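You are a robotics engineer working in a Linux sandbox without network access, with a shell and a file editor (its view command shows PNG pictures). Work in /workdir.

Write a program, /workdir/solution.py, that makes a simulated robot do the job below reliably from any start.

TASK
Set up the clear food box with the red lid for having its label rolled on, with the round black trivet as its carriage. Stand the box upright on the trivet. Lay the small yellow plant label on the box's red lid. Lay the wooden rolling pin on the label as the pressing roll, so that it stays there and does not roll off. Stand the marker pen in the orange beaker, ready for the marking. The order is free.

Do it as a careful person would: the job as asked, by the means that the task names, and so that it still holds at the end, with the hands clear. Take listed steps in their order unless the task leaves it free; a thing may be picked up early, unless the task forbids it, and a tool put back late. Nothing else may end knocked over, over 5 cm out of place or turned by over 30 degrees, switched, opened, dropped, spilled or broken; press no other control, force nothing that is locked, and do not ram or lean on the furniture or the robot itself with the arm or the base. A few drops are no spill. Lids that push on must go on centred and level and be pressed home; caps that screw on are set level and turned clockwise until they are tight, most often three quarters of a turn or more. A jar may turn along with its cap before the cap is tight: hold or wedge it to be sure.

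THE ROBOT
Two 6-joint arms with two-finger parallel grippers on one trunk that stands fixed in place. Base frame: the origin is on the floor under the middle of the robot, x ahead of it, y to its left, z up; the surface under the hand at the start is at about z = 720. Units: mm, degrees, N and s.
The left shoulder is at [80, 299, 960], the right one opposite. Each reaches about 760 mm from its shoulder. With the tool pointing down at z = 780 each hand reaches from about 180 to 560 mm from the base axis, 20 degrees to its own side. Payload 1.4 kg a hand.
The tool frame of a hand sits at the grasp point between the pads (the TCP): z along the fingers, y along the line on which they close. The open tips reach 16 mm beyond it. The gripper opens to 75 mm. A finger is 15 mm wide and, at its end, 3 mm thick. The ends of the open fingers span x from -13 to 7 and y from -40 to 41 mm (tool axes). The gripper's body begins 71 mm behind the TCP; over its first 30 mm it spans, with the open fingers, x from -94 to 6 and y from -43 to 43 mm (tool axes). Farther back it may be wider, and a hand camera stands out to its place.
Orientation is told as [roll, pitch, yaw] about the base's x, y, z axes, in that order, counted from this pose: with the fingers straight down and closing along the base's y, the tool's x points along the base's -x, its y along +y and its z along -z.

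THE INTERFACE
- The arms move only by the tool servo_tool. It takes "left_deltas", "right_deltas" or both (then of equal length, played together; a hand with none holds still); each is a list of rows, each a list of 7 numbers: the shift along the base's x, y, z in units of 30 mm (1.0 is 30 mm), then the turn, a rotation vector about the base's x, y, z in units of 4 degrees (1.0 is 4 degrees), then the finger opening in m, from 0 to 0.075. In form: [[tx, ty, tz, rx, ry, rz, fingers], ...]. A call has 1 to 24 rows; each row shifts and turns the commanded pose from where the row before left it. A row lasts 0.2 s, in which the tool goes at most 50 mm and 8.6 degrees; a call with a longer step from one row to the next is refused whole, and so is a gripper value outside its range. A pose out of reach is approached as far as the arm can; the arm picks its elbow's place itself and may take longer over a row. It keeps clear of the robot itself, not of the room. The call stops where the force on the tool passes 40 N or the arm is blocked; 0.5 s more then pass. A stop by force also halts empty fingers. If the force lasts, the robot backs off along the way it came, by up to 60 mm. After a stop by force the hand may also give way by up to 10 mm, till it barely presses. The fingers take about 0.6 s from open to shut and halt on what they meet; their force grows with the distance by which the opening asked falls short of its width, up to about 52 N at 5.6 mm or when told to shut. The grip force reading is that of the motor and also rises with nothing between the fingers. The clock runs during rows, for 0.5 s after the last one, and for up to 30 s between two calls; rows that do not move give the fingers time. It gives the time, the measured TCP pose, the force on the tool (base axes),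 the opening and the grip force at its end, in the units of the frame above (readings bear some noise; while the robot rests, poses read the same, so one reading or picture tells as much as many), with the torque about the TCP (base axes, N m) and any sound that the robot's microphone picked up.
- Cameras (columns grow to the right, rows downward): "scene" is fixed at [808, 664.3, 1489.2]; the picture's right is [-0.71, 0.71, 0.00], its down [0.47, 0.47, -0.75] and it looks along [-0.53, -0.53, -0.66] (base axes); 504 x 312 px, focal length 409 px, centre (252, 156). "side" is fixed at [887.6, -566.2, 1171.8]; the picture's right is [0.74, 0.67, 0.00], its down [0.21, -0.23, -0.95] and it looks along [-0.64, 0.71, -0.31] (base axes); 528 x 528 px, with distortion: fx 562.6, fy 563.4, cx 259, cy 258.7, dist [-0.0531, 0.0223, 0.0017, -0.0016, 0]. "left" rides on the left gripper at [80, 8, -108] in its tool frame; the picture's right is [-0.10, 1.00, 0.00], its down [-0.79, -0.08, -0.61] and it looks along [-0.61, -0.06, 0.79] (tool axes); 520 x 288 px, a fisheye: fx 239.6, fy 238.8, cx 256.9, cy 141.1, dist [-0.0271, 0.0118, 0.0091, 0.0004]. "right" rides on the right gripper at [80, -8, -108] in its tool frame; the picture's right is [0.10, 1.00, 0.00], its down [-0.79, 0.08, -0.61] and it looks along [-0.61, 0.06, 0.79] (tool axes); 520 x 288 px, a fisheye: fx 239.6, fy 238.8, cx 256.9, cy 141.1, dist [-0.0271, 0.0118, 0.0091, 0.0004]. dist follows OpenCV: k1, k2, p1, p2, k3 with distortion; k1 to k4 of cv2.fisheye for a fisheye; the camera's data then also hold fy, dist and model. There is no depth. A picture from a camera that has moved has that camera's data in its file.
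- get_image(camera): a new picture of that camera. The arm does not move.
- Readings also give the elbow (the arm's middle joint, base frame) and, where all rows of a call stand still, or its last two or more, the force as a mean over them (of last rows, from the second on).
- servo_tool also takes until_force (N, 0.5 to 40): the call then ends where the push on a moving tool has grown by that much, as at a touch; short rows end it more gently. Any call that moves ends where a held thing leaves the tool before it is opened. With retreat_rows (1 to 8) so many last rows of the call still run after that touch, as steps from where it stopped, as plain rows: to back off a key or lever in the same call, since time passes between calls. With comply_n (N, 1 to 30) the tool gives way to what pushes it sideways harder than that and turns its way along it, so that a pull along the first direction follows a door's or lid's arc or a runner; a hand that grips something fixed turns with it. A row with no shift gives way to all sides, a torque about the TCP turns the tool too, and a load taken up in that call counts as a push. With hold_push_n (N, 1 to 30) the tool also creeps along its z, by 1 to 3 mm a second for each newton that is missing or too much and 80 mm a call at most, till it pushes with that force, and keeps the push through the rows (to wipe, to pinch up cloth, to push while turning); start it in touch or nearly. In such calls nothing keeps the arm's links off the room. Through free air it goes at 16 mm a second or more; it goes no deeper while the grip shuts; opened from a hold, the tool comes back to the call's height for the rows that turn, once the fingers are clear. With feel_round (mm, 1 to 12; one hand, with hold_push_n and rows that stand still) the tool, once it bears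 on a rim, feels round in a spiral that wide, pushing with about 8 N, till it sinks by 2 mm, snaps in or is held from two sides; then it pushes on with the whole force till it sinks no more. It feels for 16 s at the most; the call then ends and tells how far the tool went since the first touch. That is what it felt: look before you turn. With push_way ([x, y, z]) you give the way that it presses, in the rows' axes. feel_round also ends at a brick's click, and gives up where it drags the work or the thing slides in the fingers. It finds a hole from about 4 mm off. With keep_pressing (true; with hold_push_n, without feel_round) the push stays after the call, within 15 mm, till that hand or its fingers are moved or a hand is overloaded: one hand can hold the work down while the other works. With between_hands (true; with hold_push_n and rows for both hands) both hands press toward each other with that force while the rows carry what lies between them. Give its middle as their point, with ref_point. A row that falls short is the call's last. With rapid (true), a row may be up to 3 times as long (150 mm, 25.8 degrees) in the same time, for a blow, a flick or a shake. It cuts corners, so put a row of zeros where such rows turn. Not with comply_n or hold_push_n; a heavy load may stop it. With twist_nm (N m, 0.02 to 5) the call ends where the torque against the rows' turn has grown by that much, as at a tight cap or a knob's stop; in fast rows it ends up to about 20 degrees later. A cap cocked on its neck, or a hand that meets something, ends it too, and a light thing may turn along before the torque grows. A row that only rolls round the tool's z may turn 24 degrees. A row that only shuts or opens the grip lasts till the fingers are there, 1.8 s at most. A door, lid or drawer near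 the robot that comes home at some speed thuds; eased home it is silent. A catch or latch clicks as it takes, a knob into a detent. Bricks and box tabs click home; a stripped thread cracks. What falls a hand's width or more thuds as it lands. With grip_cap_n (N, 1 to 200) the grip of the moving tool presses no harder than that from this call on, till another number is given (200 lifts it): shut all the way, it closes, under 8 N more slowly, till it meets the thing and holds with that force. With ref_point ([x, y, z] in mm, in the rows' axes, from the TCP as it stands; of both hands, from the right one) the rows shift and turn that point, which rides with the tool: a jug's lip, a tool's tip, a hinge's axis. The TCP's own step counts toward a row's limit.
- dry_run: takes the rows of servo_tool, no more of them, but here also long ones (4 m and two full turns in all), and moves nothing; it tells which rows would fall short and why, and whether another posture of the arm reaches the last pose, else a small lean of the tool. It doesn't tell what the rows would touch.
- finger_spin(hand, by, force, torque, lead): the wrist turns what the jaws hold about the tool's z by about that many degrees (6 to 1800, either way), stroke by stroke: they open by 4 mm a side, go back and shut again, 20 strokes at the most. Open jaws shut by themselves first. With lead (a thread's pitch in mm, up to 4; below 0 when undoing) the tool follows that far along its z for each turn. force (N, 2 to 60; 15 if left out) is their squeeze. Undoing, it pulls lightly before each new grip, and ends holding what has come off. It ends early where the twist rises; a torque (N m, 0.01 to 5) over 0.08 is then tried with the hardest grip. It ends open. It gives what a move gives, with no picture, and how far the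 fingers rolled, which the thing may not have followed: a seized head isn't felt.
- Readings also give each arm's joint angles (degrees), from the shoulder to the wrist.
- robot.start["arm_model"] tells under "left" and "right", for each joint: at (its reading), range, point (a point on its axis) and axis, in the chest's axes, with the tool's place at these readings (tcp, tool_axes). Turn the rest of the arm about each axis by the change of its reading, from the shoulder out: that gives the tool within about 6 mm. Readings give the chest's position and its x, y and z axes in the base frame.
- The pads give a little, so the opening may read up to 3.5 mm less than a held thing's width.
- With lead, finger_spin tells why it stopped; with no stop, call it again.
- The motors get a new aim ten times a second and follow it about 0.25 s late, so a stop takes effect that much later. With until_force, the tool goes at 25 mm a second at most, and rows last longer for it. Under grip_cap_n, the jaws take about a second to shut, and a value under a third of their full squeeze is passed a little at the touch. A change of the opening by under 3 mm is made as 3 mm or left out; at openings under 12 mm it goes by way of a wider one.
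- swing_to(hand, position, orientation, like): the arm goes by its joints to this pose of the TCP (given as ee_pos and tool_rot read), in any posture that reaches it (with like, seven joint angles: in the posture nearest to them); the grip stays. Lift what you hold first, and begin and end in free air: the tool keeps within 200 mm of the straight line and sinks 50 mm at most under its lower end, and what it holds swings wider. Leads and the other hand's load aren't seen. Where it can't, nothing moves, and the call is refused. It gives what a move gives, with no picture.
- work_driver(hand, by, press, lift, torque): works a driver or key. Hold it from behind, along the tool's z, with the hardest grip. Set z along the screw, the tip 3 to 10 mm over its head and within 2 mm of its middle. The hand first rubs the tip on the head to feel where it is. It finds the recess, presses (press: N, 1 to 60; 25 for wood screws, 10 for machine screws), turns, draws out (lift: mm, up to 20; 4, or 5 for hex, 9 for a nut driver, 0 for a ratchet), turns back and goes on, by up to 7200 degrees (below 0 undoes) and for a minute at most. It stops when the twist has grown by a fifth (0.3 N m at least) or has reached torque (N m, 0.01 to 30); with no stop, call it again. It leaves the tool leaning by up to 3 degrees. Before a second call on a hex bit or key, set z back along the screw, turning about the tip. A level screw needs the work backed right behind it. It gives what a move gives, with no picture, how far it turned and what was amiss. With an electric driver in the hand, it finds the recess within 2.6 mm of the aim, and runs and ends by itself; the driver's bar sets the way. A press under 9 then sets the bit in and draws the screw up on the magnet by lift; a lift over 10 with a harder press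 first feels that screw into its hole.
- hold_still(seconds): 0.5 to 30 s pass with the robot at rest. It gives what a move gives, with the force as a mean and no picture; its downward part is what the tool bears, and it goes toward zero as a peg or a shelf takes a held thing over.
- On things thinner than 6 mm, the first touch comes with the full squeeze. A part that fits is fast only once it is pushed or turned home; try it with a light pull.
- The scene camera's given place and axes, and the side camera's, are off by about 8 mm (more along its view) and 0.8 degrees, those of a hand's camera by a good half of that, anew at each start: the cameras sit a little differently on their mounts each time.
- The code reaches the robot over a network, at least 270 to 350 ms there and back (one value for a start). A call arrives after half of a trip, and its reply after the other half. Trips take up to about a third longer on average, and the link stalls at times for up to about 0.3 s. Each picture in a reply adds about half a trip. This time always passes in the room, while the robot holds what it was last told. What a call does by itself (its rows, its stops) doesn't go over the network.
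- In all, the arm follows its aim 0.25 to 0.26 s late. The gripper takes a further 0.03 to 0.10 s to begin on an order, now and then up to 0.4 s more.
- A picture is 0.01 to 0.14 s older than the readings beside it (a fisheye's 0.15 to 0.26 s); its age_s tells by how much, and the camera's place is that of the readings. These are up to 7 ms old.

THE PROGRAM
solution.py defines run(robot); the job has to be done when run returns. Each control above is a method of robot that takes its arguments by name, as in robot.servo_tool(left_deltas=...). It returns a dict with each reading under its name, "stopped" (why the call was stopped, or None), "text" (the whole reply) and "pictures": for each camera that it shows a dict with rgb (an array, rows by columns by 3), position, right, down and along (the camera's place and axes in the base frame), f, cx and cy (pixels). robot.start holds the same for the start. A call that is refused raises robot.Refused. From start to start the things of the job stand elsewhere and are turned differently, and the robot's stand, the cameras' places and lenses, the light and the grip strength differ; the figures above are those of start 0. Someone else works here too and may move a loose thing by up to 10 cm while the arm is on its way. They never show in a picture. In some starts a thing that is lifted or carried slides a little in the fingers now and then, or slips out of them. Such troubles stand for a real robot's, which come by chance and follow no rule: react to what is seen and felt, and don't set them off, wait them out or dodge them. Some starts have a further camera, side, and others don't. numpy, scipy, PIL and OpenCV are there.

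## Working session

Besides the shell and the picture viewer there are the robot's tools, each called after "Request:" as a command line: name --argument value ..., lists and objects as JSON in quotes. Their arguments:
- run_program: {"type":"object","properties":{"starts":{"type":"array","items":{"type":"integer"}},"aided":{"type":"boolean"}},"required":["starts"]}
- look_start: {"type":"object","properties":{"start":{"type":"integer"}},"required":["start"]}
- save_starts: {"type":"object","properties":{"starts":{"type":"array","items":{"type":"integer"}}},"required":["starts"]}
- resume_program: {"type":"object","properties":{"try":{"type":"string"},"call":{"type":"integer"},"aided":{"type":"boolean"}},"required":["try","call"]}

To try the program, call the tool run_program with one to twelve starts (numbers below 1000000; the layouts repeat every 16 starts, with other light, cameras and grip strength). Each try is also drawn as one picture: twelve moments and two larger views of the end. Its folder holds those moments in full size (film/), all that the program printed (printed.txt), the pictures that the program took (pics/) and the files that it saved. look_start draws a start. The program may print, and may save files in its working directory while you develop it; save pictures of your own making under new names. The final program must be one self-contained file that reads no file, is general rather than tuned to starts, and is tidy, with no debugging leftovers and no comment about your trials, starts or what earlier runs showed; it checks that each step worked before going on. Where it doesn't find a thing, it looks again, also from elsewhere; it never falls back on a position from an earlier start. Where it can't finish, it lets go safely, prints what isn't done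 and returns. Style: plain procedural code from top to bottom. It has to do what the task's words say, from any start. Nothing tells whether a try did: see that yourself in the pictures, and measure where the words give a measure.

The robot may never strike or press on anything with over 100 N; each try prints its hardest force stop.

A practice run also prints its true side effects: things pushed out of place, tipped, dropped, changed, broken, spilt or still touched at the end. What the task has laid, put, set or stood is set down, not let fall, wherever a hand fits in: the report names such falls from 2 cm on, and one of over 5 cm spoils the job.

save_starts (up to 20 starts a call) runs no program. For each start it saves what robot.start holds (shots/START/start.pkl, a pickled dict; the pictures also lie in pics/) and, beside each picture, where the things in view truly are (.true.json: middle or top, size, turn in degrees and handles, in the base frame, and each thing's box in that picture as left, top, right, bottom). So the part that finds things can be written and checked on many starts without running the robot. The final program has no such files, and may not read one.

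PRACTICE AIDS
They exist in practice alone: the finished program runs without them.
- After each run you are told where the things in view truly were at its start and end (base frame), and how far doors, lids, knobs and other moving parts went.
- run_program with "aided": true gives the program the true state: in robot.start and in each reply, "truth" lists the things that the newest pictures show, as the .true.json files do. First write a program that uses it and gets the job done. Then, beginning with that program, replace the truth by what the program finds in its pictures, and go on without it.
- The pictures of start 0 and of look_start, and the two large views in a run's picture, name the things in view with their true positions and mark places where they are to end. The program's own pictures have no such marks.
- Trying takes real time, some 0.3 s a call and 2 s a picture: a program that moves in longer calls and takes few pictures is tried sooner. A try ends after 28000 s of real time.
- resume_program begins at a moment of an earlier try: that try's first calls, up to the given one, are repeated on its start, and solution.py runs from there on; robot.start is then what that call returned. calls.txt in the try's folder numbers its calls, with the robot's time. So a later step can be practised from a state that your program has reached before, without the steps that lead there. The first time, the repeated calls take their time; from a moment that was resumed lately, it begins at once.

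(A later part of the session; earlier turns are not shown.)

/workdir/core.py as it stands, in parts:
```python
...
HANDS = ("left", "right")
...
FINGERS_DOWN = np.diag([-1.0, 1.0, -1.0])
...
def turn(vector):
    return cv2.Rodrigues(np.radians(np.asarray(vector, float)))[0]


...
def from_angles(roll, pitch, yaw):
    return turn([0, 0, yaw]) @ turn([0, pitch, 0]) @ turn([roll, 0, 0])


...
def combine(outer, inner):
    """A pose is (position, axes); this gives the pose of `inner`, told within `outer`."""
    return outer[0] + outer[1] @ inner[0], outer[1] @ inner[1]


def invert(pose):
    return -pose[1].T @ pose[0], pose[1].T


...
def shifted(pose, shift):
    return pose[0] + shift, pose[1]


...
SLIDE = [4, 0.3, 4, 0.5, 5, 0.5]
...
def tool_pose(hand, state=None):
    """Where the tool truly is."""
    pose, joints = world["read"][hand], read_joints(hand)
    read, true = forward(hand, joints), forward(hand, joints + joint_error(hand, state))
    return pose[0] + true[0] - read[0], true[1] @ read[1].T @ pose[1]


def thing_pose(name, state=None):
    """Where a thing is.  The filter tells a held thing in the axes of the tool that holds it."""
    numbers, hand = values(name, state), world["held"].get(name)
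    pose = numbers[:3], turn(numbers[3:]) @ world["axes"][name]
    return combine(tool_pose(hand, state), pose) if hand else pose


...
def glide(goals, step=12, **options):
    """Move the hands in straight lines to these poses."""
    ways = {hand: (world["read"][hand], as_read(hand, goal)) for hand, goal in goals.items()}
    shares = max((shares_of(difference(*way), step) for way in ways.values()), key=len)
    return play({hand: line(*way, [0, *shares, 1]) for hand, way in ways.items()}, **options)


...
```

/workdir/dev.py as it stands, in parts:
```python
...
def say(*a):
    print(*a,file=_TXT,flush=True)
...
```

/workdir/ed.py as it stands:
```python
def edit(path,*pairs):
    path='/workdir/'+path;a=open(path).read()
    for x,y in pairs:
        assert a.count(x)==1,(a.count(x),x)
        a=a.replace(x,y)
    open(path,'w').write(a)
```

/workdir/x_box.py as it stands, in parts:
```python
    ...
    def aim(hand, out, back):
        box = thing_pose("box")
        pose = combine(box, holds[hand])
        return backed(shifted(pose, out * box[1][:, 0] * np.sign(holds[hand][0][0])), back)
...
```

```bash
cd /workdir && cat src/f_move.py x_box.py dev.py build.py
```

```text
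# ---------------------------------------------------------------- moving

def obstacles(skip=()):
    names = set(world["axes"]) - set(world["held"]) - set(skip)
    return ([(thing_pose(name), body) for name in names for body in SOLIDS[name]] + world["stands"]
            + [((np.zeros(3), np.eye(3)), ROBOT_STAND)])


def clearance(bodies, around):
    """The least room between some placed solids and the table or the obstacles, up to 40 mm."""
    room = 40
    for pose, body in bodies:
        corners = carried(pose, body[0])
        room = min(room, corners[:, 2].min() - TABLE)
        for other_pose, other in around:
            others = carried(other_pose, other[0])
            if max(*(corners.min(0) - others.max(0)), *(others.min(0) - corners.max(0))) < room:
                room = min(room, separation(combine(invert(other_pose), pose), body, other))
    return room


def hand_room(pose, gap, around, load=()):
    """Room round a hand at this pose.  Its fingers and its load are meant to come nearer to things."""
    bodies = [(pose, body) for body in hand_solids(round(gap))]
    near = bodies[:2] + [(combine(pose, within), body) for within, body in load]
    return min(clearance(near, around) + 15, clearance(bodies[2:], around))


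def grip_of(name):
    """The pose of a held thing in the tool's axes."""
    return combine(invert(tool_pose(world["held"][name])), thing_pose(name))


def load_of(hand):
    return [(grip_of(name), body) for name, holder in world["held"].items() if holder == hand
            for body in SOLIDS[name]]


def ease(hand, poses, gap, around):
    """How easily a hand takes all these poses: 1 with room to spare, below 0 not at all."""
    worth = 1
    for pose in poses:
        joints = inverse(hand, pose)
        if joints is None:
            return -9
        worth = min(worth, (joint_room(hand, joints) - 3) / 20, (hand_room(pose, gap, around) - 6) / 25)
    return worth


def play(paths, **options):
    """Move the hands through these lists of poses.  False where the robot stopped on the way."""
    rows = {}
    for hand, poses in paths.items():
        steps = [difference(a, b) / [30, 30, 30, 4, 4, 4] for a, b in zip(poses, poses[1:])]
        rows[hand + "_deltas"] = [[*map(float, step), world["gap"][hand] / 1000] for step in steps]
    for first in range(0, len(steps), 24):
        chunk = {key: some[first:first + 24] for key, some in rows.items()}
        take_readings(world["robot"].servo_tool(**chunk, **options))
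        if world["reply"]["stopped"]:
            return False
    return True


def shares_of(change, step):
    """Fractions of a way, rising smoothly to 1 with at most `step` mm or a fifth as many degrees a row."""
    rows = int(np.ceil(1.5 * max(np.linalg.norm(change[:3]), 5 * np.linalg.norm(change[3:]), 1) / step))
    time = np.linspace(0, 1, rows + 1)[1:]
    return time * time * (3 - 2 * time)


def line(start, end, shares):
    change = difference(start, end)
    return [(start[0] + share * change[:3], turn(share * change[3:]) @ start[1]) for share in shares]


def as_read(hand, pose):
    """What the arm will read when its tool truly has this pose."""
    joints = inverse(hand, pose)
    joints = read_joints(hand) if joints is None else joints - joint_error(hand)
    read, true = forward(hand, joints), forward(hand, joints + joint_error(hand))
    return pose[0] + read[0] - true[0], read[1] @ true[1].T @ pose[1]


def glide(goals, step=12, **options):
    """Move the hands in straight lines to these poses."""
    ways = {hand: (world["read"][hand], as_read(hand, goal)) for hand, goal in goals.items()}
    shares = max((shares_of(difference(*way), step) for way in ways.values()), key=len)
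    return play({hand: line(*way, [0, *shares, 1]) for hand, way in ways.items()}, **options)


def settle(goals, within=1.5):
    """Take out what the soft joints left of a move."""
    for _ in range(3):
        misses = [difference(tool_pose(hand), goal) for hand, goal in goals.items()]
        if max(np.linalg.norm(miss) for miss in misses) < within or not glide(goals):
            break


def grip(hand, gap, **options):
    world["gap"][hand] = gap
    return play({hand: [world["read"][hand]] * 4}, **options)


def joint_path(hand, stations, step):
    """Joint angles, row by row, through these stations."""
    path = [stations[0]]
    for a, b in zip(stations, stations[1:]):
        poses = [forward(hand, a + share * (b - a)) for share in np.linspace(0, 1, 9)]
        change = 8 * np.abs([difference(*pair) for pair in zip(poses, poses[1:])]).max(0)
        path += [a + share * (b - a) for share in shares_of(change, step) if np.abs(b - a).max() > 0.1]
    return path


def travel(hand, goal, step=32):
    """Go to a pose by the joints, rising on the way as far as is needed to keep clear of things."""
    start, around, load = tool_pose(hand), obstacles(), load_of(hand)
    first, last = read_joints(hand) + joint_error(hand), inverse(hand, goal)
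    if last is None:
        return False

    def room(pose):
        return hand_room(pose, world["gap"][hand], around, load)

    def raised(pose, z):
        """Joints for a pose lifted to height z, or drawn in as well where the arm would not reach it."""
        inward = -level(bearing(hand, pose[0]))
        rise = max(z - pose[0][2], 0)
        tries = (inverse(hand, shifted(pose, rise * (UP + share * inward))) for share in (0, 0.5, 1))
        return next((joints for joints in tries if joints is not None), None)

    wanted, routes = min(35, room(start) - 2, room(goal) - 2), []
    for z in min(start[0][2], goal[0][2]) + np.array([0, 30, 60, 100, 150, 210]):
        stations = [joints for joints in (first, raised(start, z), raised(goal, z), last) if joints is not None]
        path = joint_path(hand, stations, step)
        routes.append((min(room(forward(hand, joints)) for joints in path), path))
        if routes[-1][0] >= wanted:
            break
    least, path = max(routes, key=lambda route: route[0])
    if least < min(wanted, 8):
        return False
    return play({hand: [forward(hand, joints - joint_error(hand)) for joints in path + path[-1:]]})


def park(hand):
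    """Lift an empty hand out of the cameras' way, to where its own camera overlooks the table."""
    out = 1 if hand == "left" else -1
    world["gap"][hand] = OPEN
    return travel(hand, (np.array([340.0, 340 * out, 990]), leaning(-35 * out, 25)))


def box_holds(hand):
    out = 1 if hand == "left" else -1
    box = thing_pose("box")
    end = np.sign(box[1][1, 0]) * out
    for lean in (0,15,30,45):
        for sideways in (20, 28, 36):
            axes = leaning(90*np.sign(box[1][1, 0])*-1, lean, -out*sideways)
            yield np.array([end*89,0,-1]) - axes @ [-3,0,9], axes, (lean,sideways)

def run(robot):
    begin(robot)
    for hand in HANDS: park(hand)
    for camera in world["fixed"] + list(HANDS): look(camera)
    world["stands"].append((thing_pose("label"), LABEL_STAND))
    box = thing_pose("box")
    goal = (thing_pose("trivet")[0] + [0, 0, 9 + 59.5], box[1])
    holds = {}
    for hand in HANDS:
        around = obstacles(["box"])
        rated = [(ease(hand, [backed(combine(p, h[:2]),b) for p,b in ((box,0),(box,100), (shifted(box, 35 * UP),0), (shifted(goal, 17 * UP),0), (goal,0))], 0, around), h) for h in box_holds(hand)]
        say(hand, [(round(float(w), 2), h[2]) for w, h in rated])
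        holds[hand] = max(rated, key=lambda r: r[0]-.002*r[1][2][1])[1][:2]
    def aim(hand, out, back):
        box = thing_pose("box")
        pose = combine(box, holds[hand])
        return backed(shifted(pose, out * box[1][:, 0] * np.sign(holds[hand][0][0])), back)
    for hand in HANDS:
        world["gap"][hand] = 0
        say(travel(hand, aim(hand, 10, 100)))
        look(hand)
    look("scene")
    glide({hand: aim(hand, 10, 35) for hand in HANDS},step=12)
    for hand in HANDS: look(hand)
    goals = {hand: aim(hand, 6, 0) for hand in HANDS}
    glide(goals,step=8); settle(goals)
    for hand in HANDS: look(hand)
    glide({hand: aim(hand, -9, 0) for hand in HANDS},step=4)
    loosen("box",[3,3,1,1,1,2])
    for camera in world["fixed"] + list(HANDS): look(camera)
    box = thing_pose("box")
    rel={hand: combine(invert(box),tool_pose(hand)) for hand in HANDS}
    say([rel[h][0]-holds[h][0] for h in HANDS])
    set_thing("box",thing_pose("box"),[3]*6,"right")
    def bring(pose,step): 
        glide({hand: combine(pose,rel[hand]) for hand in HANDS},step=step)
        for camera in world["fixed"]+list(HANDS): look(camera)
        say('box',difference(pose,thing_pose("box")),_T['box'][2],[combine(invert(thing_pose("box")),tool_pose(h))[0]-rel[h][0] for h in HANDS])
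    bring(shifted(box,45*UP),8)
    bring((thing_pose("trivet")[0]+(68.5+25)*UP,box[1]),15)
    bring((thing_pose("trivet")[0]+(68.5-2)*UP,box[1]),4)
    set_thing("box",(thing_pose("box")[0],box[1]),[3,3,2,.5,.5,3])
    goals={hand: shifted(tool_pose(hand), 22 * box[1][:, 0] * np.sign(holds[hand][0][0])) for hand in HANDS}
    glide(goals,step=5) or glide(goals,step=5)
    glide({hand: backed(tool_pose(hand), 80) for hand in HANDS})
    for camera in world["fixed"] + list(HANDS): look(camera)
# ---- development hooks (appended to the program for practice runs only)
import pickle, time as _time, traceback as _tb
np.set_printoptions(precision=1,suppress=True,linewidth=200)
_NAMES={'lid':'box','trivet':'trivet','orange beaker':'beaker','plant label':'label','marker pen':'pen','rolling pin':'pin'}
def truths(L): return {_NAMES[t['name']]:(np.array(t['centre']),turn([0,0,t['yaw']+(90 if t['name']=='plant label' else 0)]),t.get('tilt')) for t in L or [] if t['name'] in _NAMES and (t['name']!='lid' or abs(t['size'][0]-170)<3)}
_LOG=[];_TXT=open('dev.txt','w');_T={}
def say(*a):
    print(*a,file=_TXT,flush=True)
def snapshot(): return copy.deepcopy({k:({a:b for a,b in v.items() if a not in('pictures','truth','arm_model')} if k=='reply' else v) for k,v in world.items() if k!='robot'})
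class Spy:
    def __init__(s,r): s.r=r;s.start=r.start;s.Refused=r.Refused;s.n=0
    def get_image(s,**k):
        r=s.r.get_image(**k);s.n+=1;s.pic=r['pictures'][k['camera']];_T.update(truths(r.get('truth')));s.truth=truths(r.get('truth'));return r
    def __getattr__(s,name):
        def f(**k):
            r=getattr(s.r,name)(**k);s.n+=1
            hs=[h for h in HANDS if h+'_deltas' in k] or HANDS
            who='<'.join(x.name for x in _tb.extract_stack()[-2:-7:-1] if x.name not in('run','play','_run','<module>'))
            say(f"#{s.n} t={r['clock']:.0f} {who}",{a:b for a,b in k.items() if 'deltas' not in a} or '',len(k.get(hs[0]+'_deltas',[])),' | '.join(f"{h[0]} {np.array(r[h+'_ee_pos'])} F{np.array(r.get(h+'_mean force',r[h+'_ft_force']))} gap {r[h+'_finger_gap']} g{r[h+'_grip_force']:.0f}" for h in hs),'STOP '+r['stopped'] if r['stopped'] else '',[ (a,b) for a,b in r.items() if 'sound' in a or 'short' in a or 'note' in a] or '')
            extra=[l for l in r['text'].split('\n') if l.strip() and not l.startswith(('clock','left_','right_','chest','left joints allow','right joints allow','stopped'))]
            if extra: say('      text:',extra)
            return r
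        return f
_look=look
def look(camera,*a,**k):
    before=snapshot();t=_time.process_time();out=_look(camera,*a,**k);R=world['robot']
    _LOG.append(dict(n=R.n,cam=camera,pic=R.pic,before=before,after=snapshot(),truth=R.truth,out=out,args=(a,k)))
    s=''
    for n in PARTS:
        if n in world['lost']: s+=f' {n}:LOST'
        elif out.get(n,0)>0:
            s+=f' {n}:{out[n]:.2f}'
            if n in R.truth: s+=str(np.round(thing_pose(n)[0]-R.truth[n][0]).astype(int)).replace('  ',' ')
    say(f'#{R.n} look {camera} {_time.process_time()-t:.1f}s'+s)
    return out
_run=run
def run(robot):
    try: _run(Spy(robot))
    except Exception: say(_tb.format_exc());print(_tb.format_exc()[-600:])
    finally: pickle.dump(_LOG,open('log.pkl','wb'));say('cpu',_time.process_time())
import glob,sys
core=''.join(open(f).read() for f in sorted(glob.glob('/workdir/src/*.py'))).rstrip()+'\n'
open('/workdir/core.py','w').write(core)
mode=sys.argv[1] if len(sys.argv)>1 else 'dev'
if mode=='final': text=core
else: text=core+'\n\n'+(open(mode).read() if mode!='dev' else '')+open('/workdir/dev.py').read()
open('/workdir/solution.py','w').write(text)
```

```bash
cd /workdir && cat runs/010_start2/dev.txt | cut -c1-260; ls runs/010_start2 runs/010_start2/film; cat shots/2/pics/000_scene.true.json | head -120
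```

```text
#1 t=4 travel<park  15 l [340.  340.5 989. ] F[ 2.1 -0.3  1.4] gap 74.9 g0  
#2 t=7 travel<park  13 r [ 338.7 -340.6  989.1] F[ 2.9 -1.7  1.7] gap 74.9 g0  
#3 look scene 9.5s box:0.88[-7 14 1] trivet:0.93[-4 11 0] beaker:0.98[-1 14 -1] label:0.91[-2 12 0] pen:0.86[-3 15 0] pin:0.84[-6 15 0]
#4 look side 0.4s box:0.85[-5 13 1] trivet:0.85[-4 12 0] beaker:0.84[-3 17 -1] label:1.00[-3 13 0] pen:0.79[-3 15 0] pin:0.75[-6 15 0]
#6 look left 0.5s box:1.00[-7 5 1] trivet:0.95[-7 4 0] beaker:0.86[-7 8 -1] label:1.00[-6 6 0] pen:0.99[-6 6 0] pin:0.89[-8 6 0]
#8 look right 0.4s box:0.87[-7 3 1] trivet:0.92[-7 3 -1] beaker:0.97[-8 6 -1] pen:0.79[-7 4 0] pin:0.88[-8 4 0]
left [(-9.0, (0, 20)), (-9.0, (0, 28)), (0.32, (0, 36)), (0.94, (15, 20)), (0.68, (15, 28)), (0.29, (15, 36)), (0.99, (30, 20)), (0.79, (30, 28)), (0.58, (30, 36)), (-0.39, (45, 20)), (-0.5, (45, 28)), (-0.6, (45, 36))]
right [(0.46, (0, 20)), (0.29, (0, 28)), (0.02, (0, 36)), (1.0, (15, 20)), (1.0, (15, 28)), (1.0, (15, 36)), (1.0, (30, 20)), (1.0, (30, 28)), (1.0, (30, 36)), (0.31, (45, 20)), (0.2, (45, 28)), (0.1, (45, 36))]
#9 t=27 travel  24 l [432.4 -27.7 891.5] F[-5.7  5.6 -0.5] gap 0.0 g45  
#10 t=29 travel  5 l [424.9 -58.8 885.2] F[-3.2  3.   0.1] gap 0.0 g45  
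True
#12 look left 0.6s box:0.91[-12  4  1] trivet:0.93[-12  4 -1] label:0.96[-12  7  0] pen:0.79[-12  6  0]
#13 t=34 travel  12 r [ 461.9 -325.5  884.7] F[-4.2 -0.1 -0.6] gap 0.0 g45  
True
#15 look right 0.7s box:0.85[-12  5  1] trivet:0.84[-12  5 -1] beaker:0.65[-12  9 -1] label:0.75[-11  7  0] pen:0.82[-12  7  0]
#16 look scene 0.8s box:0.69[-12  5  1] trivet:0.90[-11  5 -1] beaker:0.96[-13 10  0] label:0.92[-11  7  0] pen:0.73[-12  7  0] pin:0.82[-12  7  0]
#17 t=39 glide  10 l [448.7 -89.8 829.4] F[-4.2  3.3  0.3] gap 0.0 g45 | r [ 481.5 -306.7  823.8] F[-2.3 -0.2  1.5] gap 0.0 g45  
#19 look left 0.5s box:0.92[-12  5  1] trivet:0.77[-11  5 -1] label:0.82[-11  7  0]
#21 look right 0.9s box:0.75[-12  5  1] trivet:0.80[-11  5 -1] beaker:0.31[-12 10  0] label:0.76[-11  7  0] pen:0.77[-11  7  0]
#22 t=45 glide  9 l [ 469.3 -109.5  803.5] F[-4.1  3.7  1.3] gap 0.0 g44 | r [ 490.1 -291.8  793. ] F[-0.5 -0.9  2. ] gap 0.0 g45  
#23 t=46 glide<settle  2 l [ 467.1 -106.5  799.1] F[ 1.3 -1.   0.3] gap 0.0 g45 | r [ 487.8 -291.7  788. ] F[ 0.2 -0.5  1.5] gap 0.0 g45  
#24 t=48 glide<settle  2 l [ 466.2 -104.4  797.2] F[ 3.3 -3.5 -0.7] gap 0.0 g45 | r [ 487.7 -291.4  788. ] F[-1.3 -0.3  1.2] gap 0.0 g45  
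#25 t=49 glide<settle  2 l [ 465.1 -103.4  796.6] F[ 0.6 -1.4 -2.1] gap 0.0 g45 | r [ 487.7 -291.7  788.1] F[-0.7 -0.2  0.4] gap 0.0 g46  
#27 look left 0.8s box:0.88[-12  6  1] trivet:0.72[-12  5 -1] label:0.62[-11  7  0]
#29 look right 1.9s box:0.76[-12  6  1] trivet:0.52[-12  5 -1] beaker:0.30[-12 10  0] label:0.06[-12  7  0] pen:0.83[-14 13  0]
#30 t=56 glide  8 l [ 469.7 -110.7  806.7] F[-4.5  5.9  0.8] gap 0.0 g46 | r [ 485.2 -284.1  784.9] F[ 3.6 -2.3 -1.5] gap 0.0 g45  
#31 look scene 0.4s box:0.81[-12  6  1] trivet:0.88[-11  5 -1] beaker:0.98[-12 10  0] label:0.93[-11  7  0] pen:0.82[-13 10  0] pin:0.57[-12  7  0]
#32 look side 1.2s box:0.86[-12  6  1] trivet:0.63[-12  5 -1] beaker:0.83[-12 10  0] label:1.00[-11  7  0] pen:0.74[-13  9  0] pin:0.63[-12  7  0]
#34 look left 0.9s box:0.86[-12  6  0] trivet:0.69[-12  5 -1] label:0.61[-12  7  0]
#36 look right 0.9s box:0.69[-12  6  1] trivet:0.60[-12  5 -1] beaker:0.47[-13 10  0] pen:0.82[-13  9  0]
[array([ 1. , -2.6,  6.8]), array([ 0.3,  2.5, -4.6])]
#37 t=65 glide<bring  10 l [ 468.9 -114.5  839.4] F[ 1.7 -1.  -1.9] gap 0.0 g45 | r [ 480.3 -279.6  822.3] F[ 0.4 -0.1 -2.7] gap 0.0 g45  
#38 look scene 0.8s box:0.59[ 5 1 25] trivet:0.92[-12  5 -1] beaker:0.96[-13 10  0] label:0.93[-12  7  0] pen:0.85[-13  9  0] pin:0.37[-13  7  0]
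#39 look side 0.9s box:0.87[ 2 8 10] trivet:0.70[-12  5 -1] beaker:0.84[-13 10  0] label:1.00[-12  7  0] pen:0.78[-13  8  0] pin:0.69[-13  7  0]
#41 look left 0.7s box:0.76[-14  6  3] trivet:0.82[-12  5 -1] label:0.89[-12  7  0]
#43 look right 0.7s box:0.73[-11  5  0] trivet:0.75[-12  5 -1] beaker:0.74[-13 10  0] pen:0.80[-12  9  0]
box [ -5.9   7.8 -45.6  -0.2  -1.1  -0.8] 0 [array([-12.1,  -5.5,  32.6]), array([-4.3, -3.4, 37.9])]
#44 t=76 glide<bring  20 l [484.2  66.9 852.4] F[ 3.  -2.4 -1.2] gap 0.0 g45 | r [498.1 -98.  842.5] F[ 2.1 -0.7 -0.2] gap 0.0 g45  
#45 look scene 0.9s box:0.01[ 8 183 19] trivet:0.70[-12  5 -1] beaker:0.98[-13 10  0] label:0.92[-12  7  0] pen:0.86[-12  9  0] pin:0.67[-13  7  0]
#46 look side 1.1s box:0.06[ 8 183 19] trivet:0.82[-12  5 -1] beaker:0.86[-13 10  0] label:1.00[-12  7  0] pen:0.81[-12  8  0] pin:0.50[-13  7  0]
#48 look left 0.6s box:0.05[ 8 183 19] label:0.98[-12  7  0] pen:0.76[-12  8  0]
#50 look right 0.7s box:0.01[ 8 182 17] trivet:0.12[-12  5 -1] beaker:0.95[-13 10  0] label:0.85[-13  7  0] pen:0.86[-12  8  0]
box [  4.2   4.8 -25.1   0.3  -3.1  -1.1] 0 [array([-11. ,   5.9,  30.8]), array([-4.3, -3.3, 38. ])]
#51 t=86 glide<bring  16 l [488.9  71.  831.1] F[-0.2 -0.1  2.5] gap 0.0 g45 | r [496.6 -96.5 806.4] F[-0.4 -0.3  1. ] gap 0.0 g45  
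#52 look scene 1.0s box:0.01[ 6 182 -18] trivet:0.65[-12  5 -1] beaker:0.98[-13 10  0] label:0.92[-13  7  0] pen:0.86[-12  7  0] pin:0.63[-14  6  0]
#53 look side 1.1s box:0.01[ 6 182 -18] trivet:0.70[-13  5 -1] beaker:0.84[-13 10  0] label:1.00[-13  7  0] pen:0.78[-12  7  0] pin:0.67[-14  7  0]
#55 look left 0.9s box:0.08[ 6 182 -18] label:0.97[-13  7  0] pen:0.70[-12  7  0]
#57 look right 1.3s box:0.02[ 6 183 -19] trivet:0.13[-13  5 -1] beaker:0.80[-13 10  0] label:0.75[-13  7  0] pen:0.70[-13  7  0]
box [  2.2   5.8 -34.2   0.1  -2.5  -0.9] 0 [array([-8.1, -1.7, 45.7]), array([-4.3, -3.3, 38. ])]
#58 t=96 glide  8 l [486.2  94.9 819.2] F[ 3.7 -1.3 -1.6] gap 0.0 g45 | r [ 498.5 -107.2  805.7] F[5.1 3.  1.7] gap 0.0 g45  
#59 t=99 glide  12 l [448.4 117.1 887.8] F[ 3.2 -2.4 -0.3] gap 0.0 g45 | r [ 474.7 -145.8  865.5] F[ 4.3  1.5 -1.1] gap 0.0 g45  
#60 look scene 0.7s box:LOST trivet:0.86[-13  5 -1] beaker:0.98[-13 10  0] label:0.92[-13  7  0] pen:0.91[-13  7  0] pin:0.76[-14  7  0]
#61 look side 2.0s box:0.93[-11  3  0] trivet:0.85[-13  5 -1] beaker:0.86[-13  9  0] label:1.00[-13  7  0] pen:0.84[-13  7  0] pin:0.64[-13  6  0]
#63 look left 0.8s box:1.00[-12  3  0] trivet:0.88[-13  4 -1] beaker:0.69[-14  9 -1] label:0.98[-12  6  0] pen:0.77[-13  6  0]
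#65 look right 1.0s box:0.88[-12  3  0] trivet:0.85[-13  4 -1] beaker:1.00[-14  9  0] label:0.90[-13  6  0] pen:0.74[-13  6  0]
cpu 36.169686678
runs/010_start2:
calls.txt
dev.txt
film
film.png
log.pkl
pics
printed.txt
solution.py

runs/010_start2/film:
00_0s.png
01_8s.png
02_27s.png
03_35s.png
04_46s.png
05_56s.png
06_65s.png
07_76s.png
08_86s.png
09_92s.png
10_99s.png
11_105s.png
{"time_s": 0.0, "things": [{"name": "food box", "centre": [490.0, -192.0, 750.0], "size": [162.0, 90.0, 61.0], "yaw": -90.0, "tilt": 0, "foot_top_z": [720.0, 781.0], "box": [205, 252, 269, 286]}, {"name": "trivet", "centre": [500.0, -12.0, 729.0], "size": [180.0, 180.0, 18.0], "yaw": -90.0, "tilt": 0, "foot_top_z": [720.0, 738.0], "box": [264, 206, 337, 259]}, {"name": "plant label", "centre": [600.0, 148.0, 813.0], "size": [62.0, 105.0, 2.0], "yaw": -90.0, "tilt": 0, "foot_top_z": [812.0, 814.0], "box": [363, 191, 407, 220]}, {"name": "lid", "centre": [490.0, -192.0, 779.0], "size": [170.0, 98.0, 17.0], "yaw": -90.0, "tilt": 0, "foot_top_z": [771.0, 788.0], "box": [196, 220, 275, 277]}, {"name": "rolling pin", "centre": [350.0, -2.0, 748.0], "size": [420.0, 55.0, 55.0], "yaw": -90.0, "tilt": 0, "foot_top_z": [720.0, 775.0], "handles": [[350.0, 168.0, 748.0], [350.0, -172.0, 748.0]], "box": [197, 165, 325, 227]}, {"name": "marker pen", "centre": [477.0, 216.0, 729.0], "size": [135.0, 20.0, 18.0], "yaw": -138.0, "tilt": 0, "foot_top_z": [720.0, 738.0], "box": [332, 187, 372, 198]}, {"name": "orange beaker", "centre": [514.0, 380.0, 778.0], "size": [90.0, 88.0, 115.0], "yaw": -119.0, "tilt": 0, "foot_top_z": [720.0, 835.0], "box": [391, 141, 430, 190]}, {"name": "tumbler", "centre": [600.0, 148.0, 766.0], "size": [80.0, 78.0, 92.0], "yaw": -90.0, "tilt": 0, "foot_top_z": [720.0, 812.0], "box": [360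, 193, 397, 242]}]}
```

View /workdir/start0/pics/000_side.png

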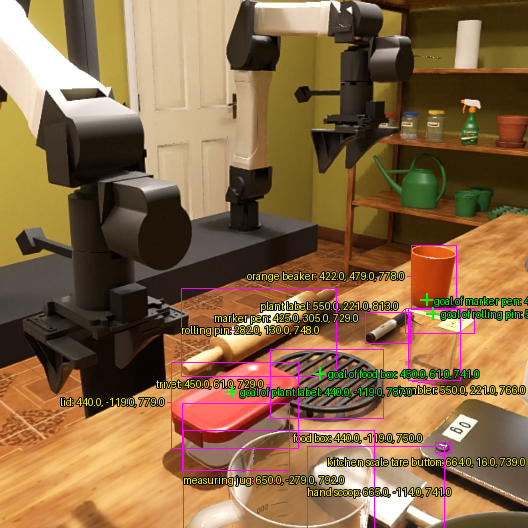

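View /workdir/start0/pics/000_scene.png

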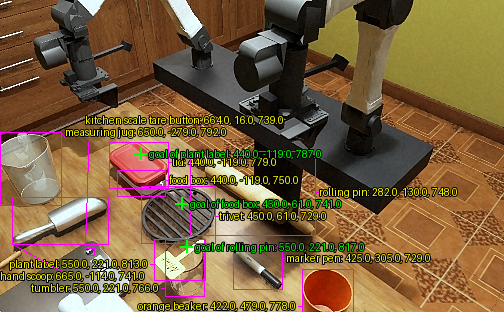

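```bash
cd /workdir && python3 - <<'E'
from ed import edit
edit('dev.py',("r=getattr(s.r,name)(**k);s.n+=1\n","""r=getattr(s.r,name)(**k);s.n+=1
            for h in HANDS:
                a=_AIM.setdefault(h,(np.array(s.start[h+'_ee_pos']),from_angles(*s.start[h+'_tool_rot'])@FINGERS_DOWN))
                for row in k.get(h+'_deltas',[]): a=(a[0]+30*np.array(row[:3]),turn(4*np.array(row[3:6]))@a[1])
                if r['stopped'] and h+'_deltas' in k: a=(np.array(r[h+'_ee_pos']),from_angles(*r[h+'_tool_rot'])@FINGERS_DOWN)
                _AIM[h]=a
            _MOV.append(dict(n=s.n,k=k,aim=dict(_AIM),r={a:b for a,b in r.items() if a not in('pictures','truth')}))
"""),("_LOG=[];","_LOG=[];_AIM={};_MOV=[];"),("finally: pickle","finally: pickle.dump(_MOV,open('mov.pkl','wb'));pickle"))
s=open('x_box.py').read()
s=s.replace("np.array([end*89,0,-1])","np.array([end*89,0,-7])").replace("for sideways in (20, 28, 36)","for sideways in (24,)")
s=s.replace("""    glide({hand: aim(hand, -9, 0) for hand in HANDS},step=4)
""","""    for k in range(5):
        glide({hand: shifted(tool_pose(hand), -6 * box[1][:, 0] * np.sign(holds[hand][0][0])) for hand in HANDS},step=4)
        say([combine(invert(thing_pose("box")),tool_pose(h))[0]-holds[h][0] for h in HANDS])
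""").replace("[3]*6,\"right\")","[3]*6,\"right\")\n    SLIDE[:]=[2,1,2,2,2,2]").replace("22 * box","42 * box")
open('x_box.py','w').write(s)
E
python3 build.py x_box.py
```

```text
(no output)
```

Request:
run_program --starts '[2,11]' --aided true

```text
start 2: the program ran to its end; ended at 110 s after 69 calls; force stops 0; side effects: none; picture: runs/011_start2/film.png
truly, at the start (base frame, mm): food box middle [490.0, -192.0, 750.0], turned -90.0 degrees; trivet middle [500.0, -12.0, 729.0], turned -90.0 degrees; plant label middle [600.0, 148.0, 813.0], turned -90.0 degrees; lid middle [490.0, -192.0, 779.0], turned -90.0 degrees; rolling pin middle [350.0, -2.0, 748.0], turned -90.0 degrees; marker pen middle [477.0, 216.0, 729.0], turned -138.0 degrees; orange beaker middle [514.0, 380.0, 778.0], turned -119.0 degrees; tumbler middle [600.0, 148.0, 766.0], turned -90.0 degrees
truly, at the end (base frame, mm): food box middle [502.0, -12.0, 768.0], turned -90.0 degrees; trivet middle [500.0, -12.0, 729.0], turned -90.0 degrees; plant label middle [600.0, 148.0, 813.0], turned -90.0 degrees; lid middle [502.0, -12.0, 797.0], turned -90.0 degrees; rolling pin middle [350.0, -2.0, 748.0], turned -90.0 degrees; marker pen middle [477.0, 216.0, 729.0], turned -138.0 degrees; orange beaker middle [514.0, 380.0, 778.0], turned -119.0 degrees; tumbler middle [600.0, 148.0, 766.0], turned -90.0 degrees; hand scoop middle [715.0, -187.0, 741.0], turned -4.0 degrees; kitchen scale tare button middle [714.0, -57.0, 739.0], slid to -0.0 (shut 0.0, open 2.0); measuring jug middle [700.0, -353.0, 792.0], turned -110.0 degrees; plastic canister middle [813.0, 247.0, 819.0], turned -87.0 degrees; kitchen scale middle [800.0, -2.0, 729.0], turned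 -90.0 degrees; blue canister cap middle [809.0, 323.0, 907.0], turned -87.0 degrees
truly, parts that move: kitchen scale tare button slides from 0 (shut) to 2 (open) mm: -0 at the start, -0 to -0 on the way, -0 at the end

start 11: the program ran to its end; ended at 116 s after 69 calls; force stops 0; side effects: none; picture: runs/011_start11/film.png
truly, at the start (base frame, mm): food box middle [473.0, -290.0, 750.0], turned -90.0 degrees; trivet middle [483.0, -110.0, 729.0], turned -90.0 degrees; plant label middle [583.0, 50.0, 813.0], turned -90.0 degrees; lid middle [473.0, -290.0, 779.0], turned -90.0 degrees; rolling pin middle [333.0, -100.0, 748.0], turned -90.0 degrees; marker pen middle [407.0, 88.0, 729.0], turned -111.0 degrees; orange beaker middle [438.0, 268.0, 778.0], turned -154.0 degrees
truly, at the end (base frame, mm): food box middle [557.0, -99.0, 768.0], turned -90.0 degrees; trivet middle [558.0, -99.0, 729.0], turned -93.0 degrees; plant label middle [583.0, 50.0, 813.0], turned -90.0 degrees; lid middle [557.0, -99.0, 797.0], turned -90.0 degrees; rolling pin middle [333.0, -100.0, 748.0], turned -90.0 degrees; marker pen middle [407.0, 88.0, 729.0], turned -111.0 degrees; orange beaker middle [438.0, 268.0, 778.0], turned -154.0 degrees; tumbler middle [583.0, 50.0, 766.0], turned -90.0 degrees; hand scoop middle [698.0, -285.0, 741.0], turned -4.0 degrees; kitchen scale tare button middle [697.0, -155.0, 739.0], slid to -0.0 (shut 0.0, open 2.0); measuring jug middle [683.0, -450.0, 792.0], turned -110.0 degrees; plastic canister middle [795.0, 150.0, 819.0], turned -87.0 degrees; kitchen scale middle [783.0, -100.0, 729.0], turned -90.0 degrees; blue canister cap middle [791.0, 226.0, 907.0], turned -87.0 degrees; wooden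 spoon middle [913.0, -260.0, 728.0], turned 7.0 degrees; lid middle [948.0, -150.0, 884.0], turned -105.0 degrees
truly, parts that move: kitchen scale tare button slides from 0 (shut) to 2 (open) mm: -0 at the start, -0 to -0 on the way, -0 at the end
```

```bash
cd /workdir && for s in 2 11; do sed -n '/^#2[0-9] t/,$p' runs/011_start$s/dev.txt | cut -c1-200 | grep -v "look s"; done
```

```text
#22 t=46 glide  9 l [ 477.5 -104.7  794.9] F[-1.9  1.4  1.4] gap 0.0 g44 | r [ 485.7 -291.5  783.9] F[-3.7  0.   1.6] gap 0.0 g45  
#23 t=47 glide<settle  2 l [ 476.1 -104.1  792.8] F[ 1.7 -0.6  0.7] gap 0.0 g45 | r [ 486.4 -292.4  783. ] F[-2.1  0.2  1.3] gap 0.0 g45  
#24 t=48 glide<settle  2 l [ 473.8 -101.6  789.7] F[ 4.  -2.5 -0.1] gap 0.0 g45 | r [ 486.2 -293.1  782.7] F[-3.3  0.9  0.7] gap 0.0 g45  
#25 t=50 glide<settle  2 l [ 473.  -101.5  789. ] F[-0.5  0.8 -1. ] gap 0.0 g45 | r [ 488.  -294.   782.2] F[ 1.7 -0.8 -0.6] gap 0.0 g45  
#27 look left 0.5s box:0.98[-9 4 1] trivet:0.81[-8 3 -1]
#29 look right 1.0s box:0.78[-9 3 1] trivet:0.39[-8 3 -1] beaker:0.59[-9 7 0] pen:0.73[-8 5 0]
#30 t=55 glide  4 l [ 474.5 -108.1  796.1] F[-5.2  5.5  0.9] gap 0.0 g45 | r [ 486.6 -288.8  780.3] F[-1.9 -0.2  2. ] gap 0.0 g45  
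[array([ 0.7, -0.8,  2.9]), array([-1.2,  0.1, -3.2])]
#31 t=57 glide  4 l [ 474.4 -110.5  794.9] F[-5.7  7.1 -0.3] gap 0.0 g45 | r [ 486.8 -286.2  779.8] F[ 1.6 -1.9 -0.5] gap 0.0 g45  
[array([-1.7, -0.7,  1.7]), array([ 1.4, -0.1, -3.7])]
#32 t=58 glide  4 l [ 475.  -111.2  792.7] F[-5.3  6.1  1.2] gap 0.0 g45 | r [ 487.2 -285.4  778.5] F[ 3.1 -3.9  0.3] gap 0.0 g45  
[array([-2.4, -1.3, -0.5]), array([ 2.1, -0.5, -5. ])]
#33 t=60 glide  4 l [ 475.5 -112.   791.3] F[-5.8  7.8  1. ] gap 0.0 g45 | r [ 487.3 -284.3  777.6] F[-1.1 -3.5  1.3] gap 0.0 g45  
[array([-3.1, -1.8, -1.9]), array([ 3.1, -0.6, -5.9])]
#34 t=62 glide  4 l [ 475.7 -112.5  790. ] F[-6.8  9.6  1.5] gap 0.0 g45 | r [ 487.9 -283.4  777.6] F[ 3.1 -5.4  1.8] gap 0.0 g45  
[array([-3.6, -2. , -3.2]), array([ 3.9, -1.2, -5.9])]
#38 look left 0.4s box:0.97[-9 3 1] trivet:0.78[-8 3 -1]
#40 look right 0.7s box:0.79[-11  3  1] trivet:0.46[-9 3 -1] beaker:0.41[-9 7 0] pen:0.75[-8 5 0]
[array([-0.9, -2.5, -2.7]), array([ 2.4, -0.3, -6.2])]
#41 t=70 glide<bring  10 l [ 469.  -108.9  809. ] F[ 0.   2.3 -2.4] gap 0.0 g45 | r [ 486.1 -278.3  813.7] F[ 0.4 -3.2 -2.6] gap 0.0 g44  
#45 look left 0.7s box:0.90[-11  2  1] trivet:0.83[-9 2 -1] label:0.93[-9 4 0]
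#47 look right 0.7s box:0.79[-11  1  0] trivet:0.48[-9 2 -1] beaker:0.56[-9 7 0] pen:0.77[-8 5 0]
box [ -5.8   4.5 -19.1  -7.2   1.6   1.2] 6 [array([-0.6,  0. ,  3.6]), array([ 0.2, -0.9, -1.9])]
#48 t=80 glide<bring  20 l [491.8  66.4 841.2] F[ 4.1  0.8 -0.8] gap 0.0 g45 | r [ 499.6 -101.8  830.9] F[-4.5 -5.5 -0.2] gap 0.0 g45  
#52 look left 0.8s box:0.88[-12  2 -1] trivet:0.47[-9 3 -1] label:0.99[-9 4 0] pen:0.77[-9 5 0]
#54 look right 2.1s box:0.94[-11  1 -1] trivet:0.27[-10  2 -1] beaker:0.99[-10  6 -1] label:0.57[-10  4  0] pen:0.85[26 34 0]
box [ 2.5 -6.5  8.2 -0.4  2.5 -0.4] 3 [array([2.4, 3.6, 3.4]), array([-0.3, -0.3, -0.1])]
#55 t=91 glide<bring  16 l [495.5  69.7 816.8] F[-0.3  3.3  1.4] gap 0.0 g45 | r [498.8 -97.8 797.5] F[-0.5 -5.3  1.6] gap 0.0 g45  
#59 look left 0.8s box:0.95[-12  2 -1] trivet:0.32[-11  2 -1] label:0.49[-10  3  0] pen:0.91[-12  2  0]
#61 look right 1.4s box:0.90[-12  3 -1] trivet:0.25[-10  3 -1] beaker:0.77[-10  6  0] label:0.72[-10  4  0] pen:0.52[-11  2  0]
box [ 4.7 -2.6  6.3  3.   2.4 -2.1] 4 [array([2.4, 3.3, 2.7]), array([-0.8,  0.3,  0.8])]
#62 t=102 glide  14 l [492.9  93.8 813.3] F[ 4.5 -2.1 -1.5] gap 0.0 g45 | r [ 495.3 -118.4  791.1] F[ 4.9  1.7 -1.9] gap 0.0 g46  
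#63 t=105 glide  12 l [473.8 126.4 883. ] F[ 3.2 -1.2 -0.9] gap 0.0 g45 | r [ 479.9 -148.7  863.6] F[2.5 0.5 0.2] gap 0.0 g45  
#67 look left 1.1s box:0.89[-10  2  1] trivet:0.35[-10  2 -1] beaker:0.45[-9 5 -1] label:0.86[-9 3 0] pen:0.71[-10  2  0]
#69 look right 1.1s box:0.85[-10  2  1] trivet:0.40[-10  2 -1] beaker:0.99[-9 5 0] label:0.82[-9 3 0] pen:0.55[-10  2  0]
cpu 34.686417966
#22 t=45 glide  9 l [ 463.6 -203.2  791.9] F[-6.5  6.4  0.5] gap 0.0 g45 | r [ 470.2 -382.5  774.2] F[-0.5  0.   1.2] gap 0.0 g40  
#23 t=46 glide<settle  2 l [ 461.4 -202.4  788.3] F[ 1.2 -1.4  0.6] gap 0.0 g45 | r [ 467.7 -382.1  771.9] F[-2.   2.   0.8] gap 0.0 g40  
#24 t=48 glide<settle  2 l [ 460.9 -202.6  788.2] F[0.  0.8 0. ] gap 0.0 g45 | r [ 467.8 -382.1  771.5] F[ 1.3 -1.  -0.2] gap 0.0 g40  
#25 t=49 glide<settle  2 l [ 459.  -200.   782.1] F[-1.8  2.5 -0.4] gap 0.0 g45 | r [ 466.1 -381.4  771.5] F[-0.6  0.  -1.1] gap 0.0 g40  
#27 look left 1.0s box:0.73[3 4 1] trivet:0.81[ 2 5 -1] label:LOST
#29 look right 2.7s box:0.83[3 4 1] trivet:0.59[ 2 5 -1] beaker:0.45[-3 7 -1] label:LOST pen:0.72[1 6 0]
#30 t=56 glide  4 l [ 462.4 -207.2  797.2] F[-5.6  8.1  0.8] gap 0.0 g45 | r [ 466.2 -376.4  770.2] F[ 4.1 -2.4 -1.4] gap 0.0 g40  
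[array([ 1.9, -2.3,  5.4]), array([ 0.7,  2.3, -4.8])]
#31 t=58 glide  4 l [ 463.6 -208.9  795.2] F[-5.9  8.6  1.5] gap 0.0 g45 | r [ 466.2 -375.8  769.7] F[ 3.9 -4.1 -2.3] gap 0.0 g40  
[array([ 0.5, -3.3,  3.4]), array([ 1.3,  2.4, -5.4])]
#32 t=59 glide  4 l [ 465.3 -209.3  792.6] F[-2.8  6.5  1.7] gap 0.0 g45 | r [ 466.6 -375.   770. ] F[ 3.8 -5.7 -1.5] gap 0.0 g40  
[array([ 0.3, -4.9,  0.9]), array([ 2.2,  2. , -5.1])]
#33 t=61 glide  4 l [ 467.6 -210.5  789.8] F[-4.8  9.   0.9] gap 0.0 g45 | r [ 467.5 -374.2  769.8] F[ 3.6 -6.4 -0.8] gap 0.0 g40  
[array([-0.6, -6.9, -1.9]), array([ 3. ,  1.1, -5.3])]
#34 t=62 glide  4 l [ 470.  -211.1  786.5] F[-7.7 12.2  1.8] gap 0.0 g45 | r [ 468.8 -371.8  770. ] F[ 3.2 -6.8 -1.1] gap 0.0 g40  
[array([-0.8, -9. , -5.1]), array([ 5.5, -0.2, -5.1])]
#38 look left 0.8s box:0.90[2 3 0] trivet:0.65[ 3 5 -1] label:LOST
#40 look right 2.0s box:0.87[2 3 0] trivet:0.21[ 3 5 -1] label:LOST
[array([ 0.9, -7. , -3.9]), array([ 2.4,  1.4, -6.2])]
#41 t=74 glide<bring  10 l [ 459.7 -201.1  787.6] F[ 2.   1.5 -3.9] gap 0.0 g45 | r [ 465.4 -367.2  804.2] F[ 3.1 -4.  -4. ] gap 0.0 g40  
      text: ['left hand out of reach, approached as far as the arm can: row 7 (row 7: the arm is stretched; short by 6.0 mm and 0.0 degrees)']
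#45 look left 1.0s box:0.87[3 3 0] trivet:0.63[3 5 0] label:0.57[0 6 0]
#47 look right 0.6s box:0.84[ 4 3 -1] trivet:0.38[3 5 0] beaker:0.30[-2 7 -1] pen:0.81[1 6 0]
box [ -5.8   6.  -27.8 -11.8   0.2   3.2] 12 [array([-0.4,  3.3,  1.8]), array([-1.4,  1.4, -1.1])]
#48 t=87 glide<bring  23 l [561.9 -19.6 842.4] F[ 5.9 -1.1 -1.1] gap 0.0 g46 | r [ 551.6 -186.6  818.3] F[-5.4 -3.9 -0.4] gap 0.0 g40  
#52 look left 0.4s box:0.19[ -4  5 -21] label:0.86[0 6 0]
#54 look right 0.7s box:0.21[ -4  5 -23] trivet:0.43[3 5 0] label:0.30[0 6 0]
box [ -2.6  -3.5 -13.5 -12.    0.    2.6] 5 [array([-6.6, -9.2, 47.1]), array([-1.3,  1.3, -1.1])]
#55 t=97 glide<bring  17 l [564.7 -17.3 821.5] F[-0.7  2.2  2.2] gap 0.0 g45 | r [ 552.4 -183.4  788.8] F[-2.  -4.1  0.8] gap 0.0 g40  
#59 look left 0.8s box:0.40[-2 -3 -3] trivet:0.08[3 5 0] label:0.66[0 6 0]
#61 look right 0.8s box:0.95[ 0 1 -1] trivet:0.53[3 5 0] label:0.17[1 6 0]
box [ 3.1 -6.  10.6  5.4  5.3 -4.1] 8 [array([5.3, 4.9, 1.4]), array([ 3. , -3.9, -2.1])]
#62 t=107 glide  14 l [557.1   0.4 815.7] F[ 6.5 -4.8 -1.9] gap 0.0 g45 | r [ 553.2 -202.5  788.1] F[-1.3  0.8 -1.1] gap 0.0 g40  
#63 t=110 glide  12 l [519.7  31.6 879.4] F[ 4.5 -3.   0.3] gap 0.0 g46 | r [ 528.9 -234.8  850.2] F[-1.7  1.1 -2.5] gap 0.0 g40  
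#67 look left 1.1s box:0.64[7 3 6] trivet:0.14[3 4 0] label:0.82[17 5 0]
#69 look right 1.2s box:0.86[5 2 5] trivet:0.56[10 6 0] beaker:0.62[-2 5 -1] label:0.89[12 17 1]
cpu 41.5427609
```

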